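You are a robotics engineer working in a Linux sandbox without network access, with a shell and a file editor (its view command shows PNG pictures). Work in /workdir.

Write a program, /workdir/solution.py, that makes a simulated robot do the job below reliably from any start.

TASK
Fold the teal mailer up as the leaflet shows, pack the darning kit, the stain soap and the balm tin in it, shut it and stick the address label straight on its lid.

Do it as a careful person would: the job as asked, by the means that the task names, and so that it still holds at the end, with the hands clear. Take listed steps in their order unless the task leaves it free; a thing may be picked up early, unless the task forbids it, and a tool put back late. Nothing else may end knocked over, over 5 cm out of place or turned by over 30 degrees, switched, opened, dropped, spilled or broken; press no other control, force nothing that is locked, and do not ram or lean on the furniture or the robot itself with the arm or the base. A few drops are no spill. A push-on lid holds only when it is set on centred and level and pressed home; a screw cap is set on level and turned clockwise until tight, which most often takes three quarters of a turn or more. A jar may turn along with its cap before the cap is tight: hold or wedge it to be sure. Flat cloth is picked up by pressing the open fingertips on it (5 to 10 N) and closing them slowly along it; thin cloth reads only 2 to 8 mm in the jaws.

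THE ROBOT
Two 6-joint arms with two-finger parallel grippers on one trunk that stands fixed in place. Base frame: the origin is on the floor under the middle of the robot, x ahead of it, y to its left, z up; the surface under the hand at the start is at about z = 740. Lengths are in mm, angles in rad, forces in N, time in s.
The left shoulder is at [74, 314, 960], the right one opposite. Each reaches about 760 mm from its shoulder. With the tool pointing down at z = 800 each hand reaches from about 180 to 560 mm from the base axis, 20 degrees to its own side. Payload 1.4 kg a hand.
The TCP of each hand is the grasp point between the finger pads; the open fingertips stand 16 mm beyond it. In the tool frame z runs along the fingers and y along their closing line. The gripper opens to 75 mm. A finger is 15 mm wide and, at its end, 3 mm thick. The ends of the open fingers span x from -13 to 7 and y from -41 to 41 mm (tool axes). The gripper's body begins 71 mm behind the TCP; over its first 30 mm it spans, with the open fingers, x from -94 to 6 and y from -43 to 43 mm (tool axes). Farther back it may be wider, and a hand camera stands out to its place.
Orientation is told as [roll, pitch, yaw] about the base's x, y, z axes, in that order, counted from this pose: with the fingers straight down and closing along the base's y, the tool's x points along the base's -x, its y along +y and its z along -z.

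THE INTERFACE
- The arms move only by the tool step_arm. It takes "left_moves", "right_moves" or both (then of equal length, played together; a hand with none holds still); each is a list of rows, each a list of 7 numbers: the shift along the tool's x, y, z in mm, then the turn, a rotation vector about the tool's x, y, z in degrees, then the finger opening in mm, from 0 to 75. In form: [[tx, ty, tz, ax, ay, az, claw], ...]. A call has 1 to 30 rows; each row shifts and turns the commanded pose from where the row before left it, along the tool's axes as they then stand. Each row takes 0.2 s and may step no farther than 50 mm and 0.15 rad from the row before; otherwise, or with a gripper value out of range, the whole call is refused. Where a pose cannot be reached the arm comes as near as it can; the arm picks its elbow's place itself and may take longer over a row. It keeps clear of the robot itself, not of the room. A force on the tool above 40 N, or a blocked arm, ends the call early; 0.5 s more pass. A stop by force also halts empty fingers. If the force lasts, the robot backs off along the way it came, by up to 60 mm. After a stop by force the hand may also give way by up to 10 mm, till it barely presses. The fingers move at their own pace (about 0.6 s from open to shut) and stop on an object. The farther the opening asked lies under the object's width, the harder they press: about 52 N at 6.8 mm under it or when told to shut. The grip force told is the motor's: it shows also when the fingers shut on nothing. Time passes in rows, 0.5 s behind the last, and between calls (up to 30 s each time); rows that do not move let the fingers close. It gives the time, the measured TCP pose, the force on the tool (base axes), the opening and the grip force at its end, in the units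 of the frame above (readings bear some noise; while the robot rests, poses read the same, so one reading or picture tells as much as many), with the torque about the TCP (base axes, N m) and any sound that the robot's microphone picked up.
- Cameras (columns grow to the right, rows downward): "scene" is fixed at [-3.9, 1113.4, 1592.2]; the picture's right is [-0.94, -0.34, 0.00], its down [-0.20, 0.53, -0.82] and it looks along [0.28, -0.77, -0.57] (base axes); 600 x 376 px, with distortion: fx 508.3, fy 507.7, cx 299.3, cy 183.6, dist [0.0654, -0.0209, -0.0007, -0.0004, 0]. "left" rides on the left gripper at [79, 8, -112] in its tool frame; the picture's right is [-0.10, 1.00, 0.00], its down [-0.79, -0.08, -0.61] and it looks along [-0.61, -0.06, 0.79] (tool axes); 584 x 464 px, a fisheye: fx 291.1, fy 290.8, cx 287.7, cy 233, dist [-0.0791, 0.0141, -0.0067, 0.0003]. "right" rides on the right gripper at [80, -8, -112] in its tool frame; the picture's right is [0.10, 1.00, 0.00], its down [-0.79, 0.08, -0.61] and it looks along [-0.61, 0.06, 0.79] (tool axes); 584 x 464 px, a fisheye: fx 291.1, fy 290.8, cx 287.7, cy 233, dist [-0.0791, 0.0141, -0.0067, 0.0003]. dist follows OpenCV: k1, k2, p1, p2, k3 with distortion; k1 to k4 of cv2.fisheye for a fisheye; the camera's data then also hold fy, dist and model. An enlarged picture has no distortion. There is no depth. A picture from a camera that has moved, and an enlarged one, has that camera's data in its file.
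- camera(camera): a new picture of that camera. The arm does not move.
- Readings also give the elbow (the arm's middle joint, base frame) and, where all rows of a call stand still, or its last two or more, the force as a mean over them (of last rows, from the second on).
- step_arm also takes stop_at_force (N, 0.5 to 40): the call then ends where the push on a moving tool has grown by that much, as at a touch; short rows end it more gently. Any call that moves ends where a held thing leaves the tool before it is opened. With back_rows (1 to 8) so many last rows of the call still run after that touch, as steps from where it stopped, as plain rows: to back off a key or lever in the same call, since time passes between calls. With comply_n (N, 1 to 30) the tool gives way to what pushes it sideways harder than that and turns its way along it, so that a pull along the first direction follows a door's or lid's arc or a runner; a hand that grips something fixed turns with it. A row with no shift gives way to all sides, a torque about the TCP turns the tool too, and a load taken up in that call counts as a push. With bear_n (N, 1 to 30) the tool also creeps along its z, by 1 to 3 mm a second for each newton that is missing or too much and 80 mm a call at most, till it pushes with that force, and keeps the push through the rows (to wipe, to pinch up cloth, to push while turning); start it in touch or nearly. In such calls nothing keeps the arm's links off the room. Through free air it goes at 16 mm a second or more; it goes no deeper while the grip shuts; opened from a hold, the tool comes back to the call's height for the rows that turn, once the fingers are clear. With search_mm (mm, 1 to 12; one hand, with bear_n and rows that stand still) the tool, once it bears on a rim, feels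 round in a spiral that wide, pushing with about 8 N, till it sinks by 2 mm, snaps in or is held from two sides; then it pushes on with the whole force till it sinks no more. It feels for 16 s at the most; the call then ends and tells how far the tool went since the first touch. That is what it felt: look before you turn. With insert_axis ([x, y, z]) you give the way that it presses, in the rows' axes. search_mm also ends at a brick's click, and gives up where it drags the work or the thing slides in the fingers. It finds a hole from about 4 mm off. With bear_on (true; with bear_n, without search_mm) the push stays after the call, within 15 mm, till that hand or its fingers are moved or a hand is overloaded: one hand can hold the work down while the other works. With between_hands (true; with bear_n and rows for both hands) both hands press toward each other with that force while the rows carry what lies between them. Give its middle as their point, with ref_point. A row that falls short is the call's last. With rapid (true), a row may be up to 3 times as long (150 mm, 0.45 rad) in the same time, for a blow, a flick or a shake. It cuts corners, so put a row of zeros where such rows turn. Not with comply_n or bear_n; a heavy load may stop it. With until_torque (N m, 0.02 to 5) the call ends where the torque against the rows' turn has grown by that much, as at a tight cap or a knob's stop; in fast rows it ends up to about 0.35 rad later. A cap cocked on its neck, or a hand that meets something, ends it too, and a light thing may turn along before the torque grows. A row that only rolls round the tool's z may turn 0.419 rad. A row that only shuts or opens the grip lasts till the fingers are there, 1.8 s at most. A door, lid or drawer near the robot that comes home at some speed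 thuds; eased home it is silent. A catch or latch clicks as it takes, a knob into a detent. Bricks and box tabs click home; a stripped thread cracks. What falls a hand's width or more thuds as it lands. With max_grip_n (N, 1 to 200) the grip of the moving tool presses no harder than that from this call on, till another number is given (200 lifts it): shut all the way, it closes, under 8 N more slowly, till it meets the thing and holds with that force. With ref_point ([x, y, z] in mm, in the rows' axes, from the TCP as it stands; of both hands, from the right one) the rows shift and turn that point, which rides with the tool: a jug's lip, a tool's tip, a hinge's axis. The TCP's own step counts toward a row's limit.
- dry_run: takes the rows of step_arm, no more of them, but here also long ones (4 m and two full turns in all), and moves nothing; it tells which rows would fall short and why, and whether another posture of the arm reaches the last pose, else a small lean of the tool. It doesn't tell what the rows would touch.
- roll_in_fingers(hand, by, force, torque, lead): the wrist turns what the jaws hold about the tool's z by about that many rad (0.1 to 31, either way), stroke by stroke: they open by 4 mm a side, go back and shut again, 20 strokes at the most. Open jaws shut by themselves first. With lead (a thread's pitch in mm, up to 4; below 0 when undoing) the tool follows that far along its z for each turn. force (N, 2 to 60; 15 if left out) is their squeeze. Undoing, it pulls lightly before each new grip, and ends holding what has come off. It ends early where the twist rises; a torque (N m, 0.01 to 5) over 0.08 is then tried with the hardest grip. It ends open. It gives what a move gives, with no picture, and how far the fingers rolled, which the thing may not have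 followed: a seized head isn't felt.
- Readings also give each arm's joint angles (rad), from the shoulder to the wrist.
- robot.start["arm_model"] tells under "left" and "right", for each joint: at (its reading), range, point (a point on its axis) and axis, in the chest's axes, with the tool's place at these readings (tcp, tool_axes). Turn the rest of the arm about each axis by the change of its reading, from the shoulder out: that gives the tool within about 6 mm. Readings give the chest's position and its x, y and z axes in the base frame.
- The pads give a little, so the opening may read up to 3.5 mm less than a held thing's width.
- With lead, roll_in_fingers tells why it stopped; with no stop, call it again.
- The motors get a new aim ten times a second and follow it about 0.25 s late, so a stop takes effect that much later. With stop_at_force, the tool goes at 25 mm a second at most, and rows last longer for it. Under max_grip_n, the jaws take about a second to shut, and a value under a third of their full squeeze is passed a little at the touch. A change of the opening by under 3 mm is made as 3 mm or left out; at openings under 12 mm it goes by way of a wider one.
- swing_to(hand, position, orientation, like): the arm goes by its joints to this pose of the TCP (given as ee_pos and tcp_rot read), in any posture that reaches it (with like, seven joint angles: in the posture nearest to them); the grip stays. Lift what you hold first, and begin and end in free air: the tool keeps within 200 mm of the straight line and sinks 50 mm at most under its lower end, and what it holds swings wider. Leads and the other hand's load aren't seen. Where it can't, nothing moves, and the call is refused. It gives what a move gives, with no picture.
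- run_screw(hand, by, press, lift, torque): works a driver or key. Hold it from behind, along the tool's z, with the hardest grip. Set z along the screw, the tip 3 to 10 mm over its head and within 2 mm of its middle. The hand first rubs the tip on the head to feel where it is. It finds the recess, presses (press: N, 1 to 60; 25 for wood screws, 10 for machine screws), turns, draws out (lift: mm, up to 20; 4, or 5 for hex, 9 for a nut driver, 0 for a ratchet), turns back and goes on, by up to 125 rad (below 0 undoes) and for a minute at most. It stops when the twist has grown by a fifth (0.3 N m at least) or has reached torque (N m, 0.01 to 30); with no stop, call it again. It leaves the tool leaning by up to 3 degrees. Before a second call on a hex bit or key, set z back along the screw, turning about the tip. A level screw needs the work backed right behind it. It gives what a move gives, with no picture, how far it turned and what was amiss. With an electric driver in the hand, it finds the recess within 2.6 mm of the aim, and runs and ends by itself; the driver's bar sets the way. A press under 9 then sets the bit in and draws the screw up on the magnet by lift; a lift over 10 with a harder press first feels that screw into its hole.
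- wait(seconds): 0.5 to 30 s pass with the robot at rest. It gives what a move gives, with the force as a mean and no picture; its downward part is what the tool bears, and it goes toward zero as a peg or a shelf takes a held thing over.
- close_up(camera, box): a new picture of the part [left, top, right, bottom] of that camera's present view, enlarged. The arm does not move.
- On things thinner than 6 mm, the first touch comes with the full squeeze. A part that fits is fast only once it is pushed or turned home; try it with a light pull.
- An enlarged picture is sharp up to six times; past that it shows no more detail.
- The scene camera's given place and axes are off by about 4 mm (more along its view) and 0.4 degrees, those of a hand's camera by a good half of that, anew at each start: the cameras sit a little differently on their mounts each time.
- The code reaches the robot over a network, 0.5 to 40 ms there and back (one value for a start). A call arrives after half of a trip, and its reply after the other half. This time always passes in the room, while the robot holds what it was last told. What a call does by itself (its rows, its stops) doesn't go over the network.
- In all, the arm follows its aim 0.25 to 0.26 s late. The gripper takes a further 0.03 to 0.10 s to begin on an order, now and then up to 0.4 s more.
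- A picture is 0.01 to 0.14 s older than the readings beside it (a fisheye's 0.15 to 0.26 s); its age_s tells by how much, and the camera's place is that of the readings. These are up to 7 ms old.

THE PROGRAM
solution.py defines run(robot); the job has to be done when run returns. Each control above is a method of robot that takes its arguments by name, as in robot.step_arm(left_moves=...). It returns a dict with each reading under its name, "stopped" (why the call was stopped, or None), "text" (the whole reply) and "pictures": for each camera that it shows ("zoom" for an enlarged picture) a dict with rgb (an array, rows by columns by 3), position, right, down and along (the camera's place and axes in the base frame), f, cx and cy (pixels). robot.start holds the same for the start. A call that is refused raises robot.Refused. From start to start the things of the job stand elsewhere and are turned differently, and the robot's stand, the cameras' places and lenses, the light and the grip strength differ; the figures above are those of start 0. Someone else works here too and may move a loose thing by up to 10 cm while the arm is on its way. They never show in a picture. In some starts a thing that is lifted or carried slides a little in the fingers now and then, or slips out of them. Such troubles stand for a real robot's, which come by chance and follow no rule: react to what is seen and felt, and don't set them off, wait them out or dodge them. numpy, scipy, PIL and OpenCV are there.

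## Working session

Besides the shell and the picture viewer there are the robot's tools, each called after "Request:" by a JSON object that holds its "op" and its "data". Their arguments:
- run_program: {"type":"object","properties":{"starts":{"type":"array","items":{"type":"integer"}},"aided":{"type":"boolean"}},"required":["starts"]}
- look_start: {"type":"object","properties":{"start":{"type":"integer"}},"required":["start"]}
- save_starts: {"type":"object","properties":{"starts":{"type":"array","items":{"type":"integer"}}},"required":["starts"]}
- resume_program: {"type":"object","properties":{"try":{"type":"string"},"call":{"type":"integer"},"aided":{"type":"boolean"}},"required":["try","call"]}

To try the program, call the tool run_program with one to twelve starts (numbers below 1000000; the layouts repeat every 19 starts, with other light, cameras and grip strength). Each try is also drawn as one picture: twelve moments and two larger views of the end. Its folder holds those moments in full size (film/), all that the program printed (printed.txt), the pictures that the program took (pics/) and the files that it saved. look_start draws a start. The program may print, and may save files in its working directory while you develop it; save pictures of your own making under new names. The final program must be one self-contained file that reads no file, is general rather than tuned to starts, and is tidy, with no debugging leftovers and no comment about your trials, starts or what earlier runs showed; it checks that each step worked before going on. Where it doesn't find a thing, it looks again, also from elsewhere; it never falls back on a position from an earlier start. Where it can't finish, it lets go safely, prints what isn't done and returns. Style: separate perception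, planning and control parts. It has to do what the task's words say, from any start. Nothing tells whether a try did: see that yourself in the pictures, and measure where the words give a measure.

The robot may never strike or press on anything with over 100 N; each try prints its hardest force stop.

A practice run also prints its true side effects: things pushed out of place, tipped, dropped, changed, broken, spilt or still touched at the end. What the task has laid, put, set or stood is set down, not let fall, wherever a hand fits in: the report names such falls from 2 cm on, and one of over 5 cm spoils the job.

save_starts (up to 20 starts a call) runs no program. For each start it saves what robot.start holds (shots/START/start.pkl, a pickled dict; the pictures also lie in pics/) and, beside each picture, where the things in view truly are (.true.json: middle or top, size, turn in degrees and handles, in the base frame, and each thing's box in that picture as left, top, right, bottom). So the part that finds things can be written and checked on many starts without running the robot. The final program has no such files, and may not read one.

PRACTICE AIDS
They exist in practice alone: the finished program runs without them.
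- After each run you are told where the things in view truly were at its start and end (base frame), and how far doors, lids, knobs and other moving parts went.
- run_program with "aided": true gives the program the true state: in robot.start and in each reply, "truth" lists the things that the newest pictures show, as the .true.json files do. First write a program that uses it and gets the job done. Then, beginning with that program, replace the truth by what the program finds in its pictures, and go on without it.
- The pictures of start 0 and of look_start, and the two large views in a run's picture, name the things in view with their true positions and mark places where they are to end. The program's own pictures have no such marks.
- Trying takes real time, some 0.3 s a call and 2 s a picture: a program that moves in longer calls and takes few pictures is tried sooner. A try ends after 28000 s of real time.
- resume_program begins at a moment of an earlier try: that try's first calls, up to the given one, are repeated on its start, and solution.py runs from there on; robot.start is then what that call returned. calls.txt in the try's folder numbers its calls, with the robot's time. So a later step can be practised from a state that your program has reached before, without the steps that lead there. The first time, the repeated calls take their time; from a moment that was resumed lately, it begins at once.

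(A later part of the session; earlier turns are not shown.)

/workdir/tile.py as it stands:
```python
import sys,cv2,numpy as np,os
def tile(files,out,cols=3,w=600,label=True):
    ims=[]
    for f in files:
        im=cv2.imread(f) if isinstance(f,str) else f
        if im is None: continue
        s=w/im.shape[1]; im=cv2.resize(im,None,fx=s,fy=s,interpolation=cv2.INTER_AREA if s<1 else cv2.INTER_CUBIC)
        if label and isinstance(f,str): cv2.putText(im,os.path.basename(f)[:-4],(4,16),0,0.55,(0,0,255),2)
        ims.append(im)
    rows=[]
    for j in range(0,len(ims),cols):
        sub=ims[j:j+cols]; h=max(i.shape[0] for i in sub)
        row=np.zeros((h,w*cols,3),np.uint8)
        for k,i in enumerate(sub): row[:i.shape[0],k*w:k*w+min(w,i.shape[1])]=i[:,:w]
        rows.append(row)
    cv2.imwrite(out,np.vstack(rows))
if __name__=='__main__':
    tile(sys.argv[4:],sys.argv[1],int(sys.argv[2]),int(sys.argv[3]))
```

View /tmp/check.png

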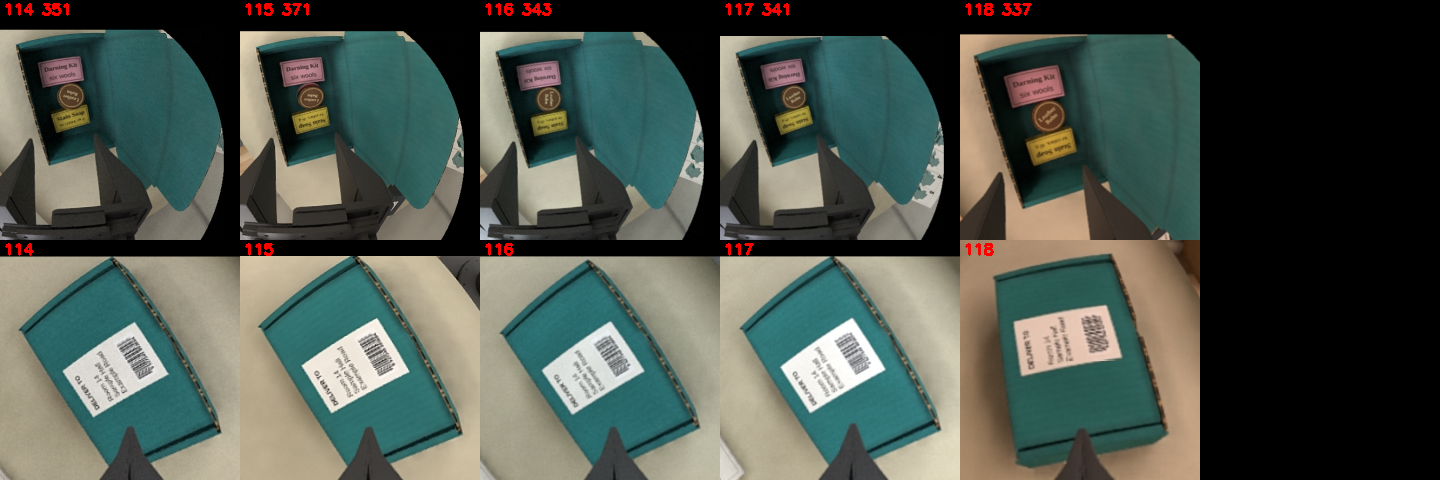

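Request:
{"op": "run_program", "data": {"starts": [119,120,121,122,123,124]}}

```text
start 119: the program ran to its end; ended at 883 s after 411 calls; force stops 0; side effects: none; picture: runs/142_start119/film.png
truly, at the start (base frame, mm): teal mailer middle [240.0, -27.0, 741.0], turned -94.0 degrees; darning kit middle [262.0, 427.0, 748.0], turned 163.0 degrees; teal mailer inside top [244.0, -27.0, 743.0], turned -94.0 degrees; stain soap middle [458.0, 244.0, 748.0], turned 19.0 degrees; balm tin middle [577.0, 145.0, 748.0], turned -99.0 degrees; address label middle [425.0, -346.0, 815.0], turned -104.0 degrees; teal mailer back wall middle [338.0, -34.0, 741.0], turned to -0.0 degrees (shut 90.0, open 0.0); teal mailer left wall top middle [253.0, 148.0, 741.0], turned to 0.0 degrees (shut 90.0, open 0.0); teal mailer left inner wall middle [256.0, 184.0, 741.0], turned to 0.0 degrees (shut 90.0, open 0.0); teal mailer left outer wall middle [250.0, 110.0, 741.0], turned to 0.0 degrees (shut 90.0, open 0.0); teal mailer right outer wall middle [229.0, -164.0, 741.0], turned to 0.0 degrees (shut 90.0, open 0.0); teal mailer left back ear middle [346.0, 94.0, 741.0], turned to 0.0 degrees (shut 90.0, open 0.0); teal mailer right back ear middle [326.0, -162.0, 741.0], turned to 0.0 degrees (shut 90.0, open 0.0); teal mailer front wall middle [142.0, -19.0, 741.0], turned to 0.0 degrees (shut 90.0, open 0.0); teal mailer right wall top middle [226.0, -201.0, 741.0], turned to 0.0 degrees (shut 90.0, open 0.0); teal mailer right front ear middle [134.0, -148.0, 741.0], turned to -0.0 degrees (shut 90.0, open 0.0)
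truly, at the end (base frame, mm): teal mailer middle [400.0, 37.0, 741.0], turned -95.0 degrees; teal mailer inside top [404.0, 36.0, 743.0], turned -95.0 degrees; stain soap middle [390.0, -9.0, 751.0], turned -2.0 degrees; balm tin middle [397.0, 37.0, 751.0], turned -174.0 degrees; address label middle [402.0, 38.0, 809.0], turned -95.0 degrees; label feeder middle [461.0, -356.0, 777.0], turned -105.0 degrees; teal mailer left wall top middle [409.0, 137.0, 809.0], turned to 90.8 degrees (shut 90.0, open 0.0); teal mailer left outer wall middle [409.0, 140.0, 776.0], turned to 89.6 degrees (shut 90.0, open 0.0); teal mailer left inner wall middle [408.0, 133.0, 776.0], turned to 88.6 degrees (shut 90.0, open 0.0); teal mailer left lid wing middle [408.0, 123.0, 782.0], turned to 102.5 degrees (shut 90.0, open 0.0); teal mailer left back ear middle [443.0, 134.0, 774.0], turned to 89.6 degrees (shut 90.0, open 0.0); teal mailer right wall top middle [392.0, -63.0, 809.0], turned to 92.7 degrees (shut 90.0, open 0.0); teal mailer right front ear middle [356.0, -60.0, 775.0], turned to 89.6 degrees (shut 90.0, open 0.0); teal mailer right outer wall middle [392.0, -66.0, 776.0], turned to 89.6 degrees (shut 90.0, open 0.0); teal mailer right inner wall middle [392.0, -59.0, 776.0], turned to 86.7 degrees (shut 90.0, open 0.0); teal mailer right lid wing middle [393.0, -49.0, 782.0], turned to 103.2 degrees (shut 90.0, open 0.0)
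truly, parts that move: teal mailer back wall turns from 90 (shut) to 0 (open) degrees: -0 at the start, -0 to 162 on the way, 91.1 at the end; teal mailer left wall top turns from 90 (shut) to 0 (open) degrees: 0 at the start, 0 to 98 on the way, 90.8 at the end; teal mailer left inner wall turns from 90 (shut) to 0 (open) degrees: 0 at the start, 0 to 110.3 on the way, 88.6 at the end; teal mailer left outer wall turns from 90 (shut) to 0 (open) degrees: 0 at the start, -0.1 to 90.4 on the way, 89.6 at the end; teal mailer right outer wall turns from 90 (shut) to 0 (open) degrees: 0 at the start, -1.6 to 90.4 on the way, 89.6 at the end; teal mailer left back ear turns from 90 (shut) to 0 (open) degrees: 0 at the start, -77.5 to 154.6 on the way, 89.6 at the end; teal mailer right back ear turns from 90 (shut) to 0 (open) degrees: 0 at the start, -77.5 to 166.8 on the way, 89.6 at the end; teal mailer front wall turns from 90 (shut) to 0 (open) degrees: 0 at the start, 0 to 89.5 on the way, 89.3 at the end
The mailer is folded, packed, shut and labelled.

start 120: the program ran to its end; ended at 918 s after 418 calls; force stops 0; side effects: none; picture: runs/142_start120/film.png
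truly, at the start (base frame, mm): teal mailer middle [407.0, 39.0, 741.0], turned -109.0 degrees; darning kit middle [587.0, 355.0, 748.0], turned -155.0 degrees; teal mailer inside top [411.0, 38.0, 743.0], turned -109.0 degrees; stain soap middle [350.0, 295.0, 748.0], turned 171.0 degrees; balm tin middle [472.0, 412.0, 748.0], turned 39.0 degrees; address label middle [462.0, -426.0, 815.0], turned -117.0 degrees; teal mailer right front ear middle [274.0, -51.0, 741.0], turned to -0.0 degrees (shut 90.0, open 0.0); teal mailer right outer wall middle [362.0, -91.0, 741.0], turned to 0.0 degrees (shut 90.0, open 0.0); teal mailer right wall top middle [350.0, -126.0, 741.0], turned to 0.0 degrees (shut 90.0, open 0.0); teal mailer right inner wall middle [337.0, -161.0, 741.0], turned to 0.0 degrees (shut 90.0, open 0.0); teal mailer front wall middle [315.0, 71.0, 741.0], turned to 0.0 degrees (shut 90.0, open 0.0); teal mailer right back ear middle [456.0, -115.0, 741.0], turned to 0.0 degrees (shut 90.0, open 0.0); teal mailer back wall middle [500.0, 6.0, 741.0], turned to -0.0 degrees (shut 90.0, open 0.0); teal mailer left front ear middle [359.0, 192.0, 741.0], turned to -0.0 degrees (shut 90.0, open 0.0); teal mailer left outer wall middle [453.0, 169.0, 741.0], turned to 0.0 degrees (shut 90.0, open 0.0); teal mailer right lid wing middle [553.0, -137.0, 741.0], turned to 0.0 degrees (shut 90.0, open 0.0)
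truly, at the end (base frame, mm): teal mailer middle [400.0, 27.0, 741.0], turned -93.0 degrees; darning kit middle [404.0, 73.0, 751.0], turned 175.0 degrees; teal mailer inside top [404.0, 27.0, 743.0], turned -93.0 degrees; address label middle [402.0, 27.0, 809.0], turned -93.0 degrees; label feeder middle [496.0, -443.0, 777.0], turned -117.0 degrees; teal mailer left wall top middle [406.0, 127.0, 809.0], turned to 91.0 degrees (shut 90.0, open 0.0); teal mailer left outer wall middle [406.0, 130.0, 776.0], turned to 89.6 degrees (shut 90.0, open 0.0); teal mailer left inner wall middle [405.0, 123.0, 776.0], turned to 88.4 degrees (shut 90.0, open 0.0); teal mailer left lid wing middle [405.0, 113.0, 782.0], turned to 102.5 degrees (shut 90.0, open 0.0); teal mailer left back ear middle [440.0, 125.0, 774.0], turned to 89.6 degrees (shut 90.0, open 0.0); teal mailer right wall top middle [395.0, -73.0, 809.0], turned to 93.0 degrees (shut 90.0, open 0.0); teal mailer right front ear middle [359.0, -71.0, 775.0], turned to 89.6 degrees (shut 90.0, open 0.0); teal mailer right outer wall middle [394.0, -76.0, 776.0], turned to 89.6 degrees (shut 90.0, open 0.0); teal mailer right inner wall middle [395.0, -69.0, 776.0], turned to 86.3 degrees (shut 90.0, open 0.0); teal mailer front wall middle [336.0, 31.0, 775.0], turned to 89.3 degrees (shut 90.0, open 0.0); teal mailer tuck flap middle [339.0, 30.0, 774.0], turned to 88.6 degrees (shut 90.0, open 0.0)
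truly, parts that move: teal mailer right front ear turns from 90 (shut) to 0 (open) degrees: -0 at the start, -0 to 148.1 on the way, 89.6 at the end; teal mailer right outer wall turns from 90 (shut) to 0 (open) degrees: 0 at the start, -2.5 to 90.4 on the way, 89.6 at the end; teal mailer right wall top turns from 90 (shut) to 0 (open) degrees: 0 at the start, 0 to 97.9 on the way, 93 at the end; teal mailer right inner wall turns from 90 (shut) to 0 (open) degrees: 0 at the start, 0 to 108.4 on the way, 86.3 at the end; teal mailer front wall turns from 90 (shut) to 0 (open) degrees: 0 at the start, 0 to 89.5 on the way, 89.3 at the end; teal mailer right back ear turns from 90 (shut) to 0 (open) degrees: 0 at the start, -77 to 172 on the way, 89.6 at the end; teal mailer back wall turns from 90 (shut) to 0 (open) degrees: -0 at the start, -0 to 161.8 on the way, 91.1 at the end; teal mailer left front ear turns from 90 (shut) to 0 (open) degrees: -0 at the start, -0 to 155.5 on the way, 89.6 at the end
The mailer is folded, packed, shut and labelled.

start 121: the program ran to its end; ended at 890 s after 415 calls; force stops 0; side effects: none; picture: runs/142_start121/film.png
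truly, at the start (base frame, mm): teal mailer middle [406.0, 30.0, 741.0], turned -70.0 degrees; darning kit middle [538.0, 412.0, 748.0], turned -142.0 degrees; teal mailer inside top [409.0, 32.0, 743.0], turned -70.0 degrees; stain soap middle [440.0, 423.0, 748.0], turned -103.0 degrees; balm tin middle [676.0, 329.0, 748.0], turned 122.0 degrees; address label middle [544.0, -217.0, 815.0], turned -110.0 degrees; teal mailer right front ear middle [357.0, -123.0, 741.0], turned to -0.0 degrees (shut 90.0, open 0.0); teal mailer right inner wall middle [476.0, -169.0, 741.0], turned to 0.0 degrees (shut 90.0, open 0.0); label feeder middle [579.0, -230.0, 777.0], turned -110.0 degrees; teal mailer right wall top middle [464.0, -134.0, 741.0], turned to 0.0 degrees (shut 90.0, open 0.0); teal mailer right outer wall middle [451.0, -99.0, 741.0], turned to 0.0 degrees (shut 90.0, open 0.0); teal mailer left inner wall middle [335.0, 230.0, 741.0], turned to 0.0 degrees (shut 90.0, open 0.0); teal mailer left wall top middle [347.0, 195.0, 741.0], turned to 0.0 degrees (shut 90.0, open 0.0)
truly, at the end (base frame, mm): teal mailer middle [395.0, 25.0, 741.0], turned -94.0 degrees; darning kit middle [397.0, 71.0, 751.0], turned 173.0 degrees; teal mailer inside top [399.0, 25.0, 743.0], turned -94.0 degrees; stain soap middle [389.0, -26.0, 751.0], turned 179.0 degrees; balm tin middle [396.0, 21.0, 751.0], turned 42.0 degrees; address label middle [396.0, 24.0, 809.0], turned -94.0 degrees; teal mailer left wall top middle [403.0, 125.0, 809.0], turned to 91.7 degrees (shut 90.0, open 0.0); teal mailer left front ear middle [367.0, 127.0, 775.0], turned to 89.6 degrees (shut 90.0, open 0.0); teal mailer left outer wall middle [403.0, 128.0, 776.0], turned to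 89.6 degrees (shut 90.0, open 0.0); teal mailer left inner wall middle [403.0, 121.0, 776.0], turned to 87.7 degrees (shut 90.0, open 0.0); teal mailer left lid wing middle [402.0, 111.0, 782.0], turned to 102.5 degrees (shut 90.0, open 0.0); teal mailer left back ear middle [437.0, 122.0, 774.0], turned to 89.6 degrees (shut 90.0, open 0.0); teal mailer right wall top middle [388.0, -75.0, 809.0], turned to 92.3 degrees (shut 90.0, open 0.0); teal mailer right front ear middle [352.0, -72.0, 775.0], turned to 89.6 degrees (shut 90.0, open 0.0); teal mailer right outer wall middle [387.0, -78.0, 776.0], turned to 89.6 degrees (shut 90.0, open 0.0); teal mailer right inner wall middle [388.0, -71.0, 776.0], turned to 87.1 degrees (shut 90.0, open 0.0)
truly, parts that move: teal mailer right front ear turns from 90 (shut) to 0 (open) degrees: -0 at the start, -0 to 152.4 on the way, 89.6 at the end; teal mailer right inner wall turns from 90 (shut) to 0 (open) degrees: 0 at the start, 0 to 108.1 on the way, 87.1 at the end; teal mailer right wall top turns from 90 (shut) to 0 (open) degrees: 0 at the start, 0 to 98.3 on the way, 92.3 at the end; teal mailer right outer wall turns from 90 (shut) to 0 (open) degrees: 0 at the start, -0.5 to 90.4 on the way, 89.6 at the end; teal mailer left inner wall turns from 90 (shut) to 0 (open) degrees: 0 at the start, 0 to 109.8 on the way, 87.7 at the end; teal mailer left wall top turns from 90 (shut) to 0 (open) degrees: 0 at the start, 0 to 98.1 on the way, 91.7 at the end; teal mailer back wall turns from 90 (shut) to 0 (open) degrees: -0 at the start, -0 to 161.7 on the way, 91 at the end; teal mailer left outer wall turns from 90 (shut) to 0 (open) degrees: 0 at the start, -0.1 to 90.4 on the way, 89.6 at the end
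The mailer is folded, packed, shut and labelled.

start 122: the program ran to its end; ended at 997 s after 456 calls; force stops 0; side effects: none; picture: runs/142_start122/film.png
truly, at the start (base frame, mm): teal mailer middle [375.0, 11.0, 741.0], turned -107.0 degrees; darning kit middle [364.0, 318.0, 748.0], turned -55.0 degrees; teal mailer inside top [379.0, 10.0, 743.0], turned -107.0 degrees; stain soap middle [547.0, 312.0, 748.0], turned -142.0 degrees; balm tin middle [652.0, 316.0, 748.0], turned 17.0 degrees; address label middle [439.0, -367.0, 815.0], turned -68.0 degrees; teal mailer right outer wall middle [334.0, -121.0, 741.0], turned to 0.0 degrees (shut 90.0, open 0.0); teal mailer right wall top middle [324.0, -157.0, 741.0], turned to 0.0 degrees (shut 90.0, open 0.0); teal mailer right front ear middle [245.0, -84.0, 741.0], turned to -0.0 degrees (shut 90.0, open 0.0); teal mailer right inner wall middle [313.0, -192.0, 741.0], turned to 0.0 degrees (shut 90.0, open 0.0); teal mailer left front ear middle [320.0, 162.0, 741.0], turned to -0.0 degrees (shut 90.0, open 0.0); teal mailer right back ear middle [429.0, -141.0, 741.0], turned to 0.0 degrees (shut 90.0, open 0.0); teal mailer front wall middle [281.0, 39.0, 741.0], turned to 0.0 degrees (shut 90.0, open 0.0); teal mailer left wall top middle [426.0, 178.0, 741.0], turned to 0.0 degrees (shut 90.0, open 0.0); teal mailer left inner wall middle [437.0, 213.0, 741.0], turned to 0.0 degrees (shut 90.0, open 0.0); teal mailer back wall middle [469.0, -18.0, 741.0], turned to -0.0 degrees (shut 90.0, open 0.0)
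truly, at the end (base frame, mm): teal mailer middle [380.0, 34.0, 741.0], turned -93.0 degrees; darning kit middle [384.0, 83.0, 751.0], turned -6.0 degrees; teal mailer inside top [384.0, 34.0, 743.0], turned -93.0 degrees; stain soap middle [376.0, -13.0, 751.0], turned -180.0 degrees; balm tin middle [384.0, 32.0, 751.0], turned -42.0 degrees; address label middle [378.0, 34.0, 809.0], turned -93.0 degrees; label feeder middle [474.0, -353.0, 777.0], turned -68.0 degrees; teal mailer left wall top middle [385.0, 135.0, 809.0], turned to 92.6 degrees (shut 90.0, open 0.0); teal mailer left front ear middle [349.0, 136.0, 775.0], turned to 89.6 degrees (shut 90.0, open 0.0); teal mailer left outer wall middle [385.0, 138.0, 776.0], turned to 89.6 degrees (shut 90.0, open 0.0); teal mailer left inner wall middle [385.0, 131.0, 776.0], turned to 86.8 degrees (shut 90.0, open 0.0); teal mailer left lid wing middle [385.0, 121.0, 782.0], turned to 102.5 degrees (shut 90.0, open 0.0); teal mailer left back ear middle [419.0, 133.0, 774.0], turned to 89.6 degrees (shut 90.0, open 0.0); teal mailer right wall top middle [375.0, -66.0, 809.0], turned to 90.6 degrees (shut 90.0, open 0.0); teal mailer right front ear middle [339.0, -64.0, 775.0], turned to 89.6 degrees (shut 90.0, open 0.0); teal mailer right outer wall middle [375.0, -69.0, 776.0], turned to 89.6 degrees (shut 90.0, open 0.0)
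truly, parts that move: teal mailer right outer wall turns from 90 (shut) to 0 (open) degrees: 0 at the start, -4.5 to 90.2 on the way, 89.6 at the end; teal mailer right wall top turns from 90 (shut) to 0 (open) degrees: 0 at the start, 0 to 98.1 on the way, 90.6 at the end; teal mailer right front ear turns from 90 (shut) to 0 (open) degrees: -0 at the start, -0 to 133.7 on the way, 89.6 at the end; teal mailer right inner wall turns from 90 (shut) to 0 (open) degrees: 0 at the start, 0 to 110.2 on the way, 88.7 at the end; teal mailer left front ear turns from 90 (shut) to 0 (open) degrees: -0 at the start, -0 to 157.1 on the way, 89.6 at the end; teal mailer right back ear turns from 90 (shut) to 0 (open) degrees: 0 at the start, -77.2 to 156.9 on the way, 89.6 at the end; teal mailer front wall turns from 90 (shut) to 0 (open) degrees: 0 at the start, 0 to 89.5 on the way, 89.4 at the end; teal mailer left wall top turns from 90 (shut) to 0 (open) degrees: 0 at the start, 0 to 98.1 on the way, 92.6 at the end
The mailer is folded, packed, shut and labelled.

start 123: the program ran to its end; ended at 933 s after 430 calls; force stops 0; side effects: none; picture: runs/142_start123/film.png
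truly, at the start (base frame, mm): teal mailer middle [436.0, 37.0, 741.0], turned -104.0 degrees; darning kit middle [434.0, 381.0, 748.0], turned -53.0 degrees; teal mailer inside top [440.0, 36.0, 743.0], turned -104.0 degrees; stain soap middle [655.0, 276.0, 748.0], turned -172.0 degrees; balm tin middle [629.0, 367.0, 748.0], turned 85.0 degrees; address label middle [432.0, -355.0, 815.0], turned -90.0 degrees; teal mailer right front ear middle [311.0, -65.0, 741.0], turned to -0.0 degrees (shut 90.0, open 0.0); teal mailer right outer wall middle [403.0, -96.0, 741.0], turned to 0.0 degrees (shut 90.0, open 0.0); teal mailer right wall top middle [394.0, -133.0, 741.0], turned to 0.0 degrees (shut 90.0, open 0.0); teal mailer right inner wall middle [385.0, -168.0, 741.0], turned to 0.0 degrees (shut 90.0, open 0.0); teal mailer front wall middle [341.0, 60.0, 741.0], turned to 0.0 degrees (shut 90.0, open 0.0); teal mailer right back ear middle [499.0, -111.0, 741.0], turned to 0.0 degrees (shut 90.0, open 0.0); teal mailer back wall middle [531.0, 14.0, 741.0], turned to -0.0 degrees (shut 90.0, open 0.0); teal mailer left front ear middle [373.0, 185.0, 741.0], turned to -0.0 degrees (shut 90.0, open 0.0); teal mailer right lid wing middle [597.0, -124.0, 741.0], turned to 0.0 degrees (shut 90.0, open 0.0); teal mailer left outer wall middle [469.0, 171.0, 741.0], turned to 0.0 degrees (shut 90.0, open 0.0)
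truly, at the end (base frame, mm): teal mailer middle [399.0, 28.0, 741.0], turned -93.0 degrees; teal mailer inside top [403.0, 28.0, 743.0], turned -93.0 degrees; stain soap middle [391.0, -18.0, 751.0], turned 179.0 degrees; balm tin middle [401.0, 30.0, 751.0], turned -67.0 degrees; address label middle [400.0, 27.0, 809.0], turned -93.0 degrees; label feeder middle [470.0, -354.0, 777.0], turned -90.0 degrees; teal mailer left wall top middle [406.0, 128.0, 809.0], turned to 91.9 degrees (shut 90.0, open 0.0); teal mailer left outer wall middle [406.0, 131.0, 776.0], turned to 89.6 degrees (shut 90.0, open 0.0); teal mailer left inner wall middle [405.0, 124.0, 776.0], turned to 87.5 degrees (shut 90.0, open 0.0); teal mailer left lid wing middle [405.0, 114.0, 782.0], turned to 102.5 degrees (shut 90.0, open 0.0); teal mailer left back ear middle [440.0, 126.0, 774.0], turned to 89.6 degrees (shut 90.0, open 0.0); teal mailer right wall top middle [393.0, -72.0, 809.0], turned to 92.7 degrees (shut 90.0, open 0.0); teal mailer right front ear middle [358.0, -70.0, 775.0], turned to 89.6 degrees (shut 90.0, open 0.0); teal mailer right outer wall middle [393.0, -75.0, 776.0], turned to 89.6 degrees (shut 90.0, open 0.0); teal mailer right inner wall middle [394.0, -68.0, 776.0], turned to 86.7 degrees (shut 90.0, open 0.0); teal mailer front wall middle [335.0, 32.0, 775.0], turned to 89.4 degrees (shut 90.0, open 0.0)
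truly, parts that move: teal mailer right front ear turns from 90 (shut) to 0 (open) degrees: -0 at the start, -0 to 149.7 on the way, 89.6 at the end; teal mailer right outer wall turns from 90 (shut) to 0 (open) degrees: 0 at the start, -2.2 to 90.4 on the way, 89.6 at the end; teal mailer right wall top turns from 90 (shut) to 0 (open) degrees: 0 at the start, 0 to 97.9 on the way, 92.7 at the end; teal mailer right inner wall turns from 90 (shut) to 0 (open) degrees: 0 at the start, 0 to 110.4 on the way, 86.7 at the end; teal mailer front wall turns from 90 (shut) to 0 (open) degrees: 0 at the start, 0 to 89.5 on the way, 89.4 at the end; teal mailer right back ear turns from 90 (shut) to 0 (open) degrees: 0 at the start, -77 to 164.3 on the way, 89.6 at the end; teal mailer back wall turns from 90 (shut) to 0 (open) degrees: -0 at the start, -0 to 161.8 on the way, 90.8 at the end; teal mailer left front ear turns from 90 (shut) to 0 (open) degrees: -0 at the start, -0 to 151.4 on the way, 89.6 at the end
The mailer is folded, packed, shut and labelled.

start 124: the program ran to its end; ended at 875 s after 413 calls; force stops 0; side effects: none; picture: runs/142_start124/film.png
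truly, at the start (base frame, mm): teal mailer middle [355.0, -101.0, 741.0], turned -77.0 degrees; darning kit middle [457.0, 308.0, 748.0], turned -3.0 degrees; teal mailer inside top [359.0, -100.0, 743.0], turned -77.0 degrees; stain soap middle [355.0, 352.0, 748.0], turned -60.0 degrees; balm tin middle [520.0, 210.0, 748.0], turned 162.0 degrees; address label middle [422.0, -401.0, 815.0], turned -100.0 degrees; teal mailer front wall middle [260.0, -123.0, 741.0], turned to 0.0 degrees (shut 90.0, open 0.0); teal mailer right front ear middle [291.0, -248.0, 741.0], turned to -0.0 degrees (shut 90.0, open 0.0); teal mailer right outer wall middle [387.0, -235.0, 741.0], turned to 0.0 degrees (shut 90.0, open 0.0); teal mailer left front ear middle [232.0, 2.0, 741.0], turned to -0.0 degrees (shut 90.0, open 0.0); teal mailer back wall middle [451.0, -78.0, 741.0], turned to -0.0 degrees (shut 90.0, open 0.0); teal mailer left outer wall middle [324.0, 33.0, 741.0], turned to 0.0 degrees (shut 90.0, open 0.0); teal mailer right wall top middle [395.0, -271.0, 741.0], turned to 0.0 degrees (shut 90.0, open 0.0); teal mailer left wall top middle [315.0, 69.0, 741.0], turned to 0.0 degrees (shut 90.0, open 0.0); teal mailer right back ear middle [479.0, -204.0, 741.0], turned to 0.0 degrees (shut 90.0, open 0.0); teal mailer left back ear middle [420.0, 47.0, 741.0], turned to 0.0 degrees (shut 90.0, open 0.0)
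truly, at the end (base frame, mm): teal mailer middle [397.0, 36.0, 741.0], turned -92.0 degrees; teal mailer inside top [401.0, 36.0, 743.0], turned -92.0 degrees; balm tin middle [404.0, 31.0, 751.0], turned 85.0 degrees; address label middle [396.0, 36.0, 809.0], turned -91.0 degrees; label feeder middle [459.0, -408.0, 777.0], turned -100.0 degrees; teal mailer left wall top middle [401.0, 137.0, 809.0], turned to 91.8 degrees (shut 90.0, open 0.0); teal mailer left front ear middle [365.0, 138.0, 775.0], turned to 89.6 degrees (shut 90.0, open 0.0); teal mailer left outer wall middle [401.0, 140.0, 776.0], turned to 89.6 degrees (shut 90.0, open 0.0); teal mailer left inner wall middle [401.0, 133.0, 776.0], turned to 87.6 degrees (shut 90.0, open 0.0); teal mailer left lid wing middle [401.0, 123.0, 782.0], turned to 102.5 degrees (shut 90.0, open 0.0); teal mailer left back ear middle [436.0, 135.0, 774.0], turned to 89.6 degrees (shut 90.0, open 0.0); teal mailer right wall top middle [392.0, -64.0, 809.0], turned to 92.4 degrees (shut 90.0, open 0.0); teal mailer right front ear middle [357.0, -62.0, 775.0], turned to 89.6 degrees (shut 90.0, open 0.0); teal mailer right outer wall middle [392.0, -67.0, 776.0], turned to 89.6 degrees (shut 90.0, open 0.0); teal mailer right inner wall middle [393.0, -60.0, 776.0], turned to 87.0 degrees (shut 90.0, open 0.0); teal mailer right lid wing middle [394.0, -50.0, 782.0], turned to 103.2 degrees (shut 90.0, open 0.0)
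truly, parts that move: teal mailer front wall turns from 90 (shut) to 0 (open) degrees: 0 at the start, 0 to 89.5 on the way, 89.4 at the end; teal mailer right front ear turns from 90 (shut) to 0 (open) degrees: -0 at the start, -0 to 150.9 on the way, 89.6 at the end; teal mailer right outer wall turns from 90 (shut) to 0 (open) degrees: 0 at the start, 0 to 90.4 on the way, 89.6 at the end; teal mailer left front ear turns from 90 (shut) to 0 (open) degrees: -0 at the start, -0 to 153 on the way, 89.6 at the end; teal mailer back wall turns from 90 (shut) to 0 (open) degrees: -0 at the start, -0 to 161.5 on the way, 90.7 at the end; teal mailer left outer wall turns from 90 (shut) to 0 (open) degrees: 0 at the start, -0.2 to 90.4 on the way, 89.6 at the end; teal mailer right wall top turns from 90 (shut) to 0 (open) degrees: 0 at the start, 0 to 98 on the way, 92.4 at the end; teal mailer left wall top turns from 90 (shut) to 0 (open) degrees: 0 at the start, 0 to 98 on the way, 91.8 at the end
The mailer is folded, packed, shut and labelled.
```

```bash
cd /workdir && python3 check.py 142; cat runs/142_start119/printed.txt | head
```

```text
The mailer is folded, packed, shut and labelled.
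```

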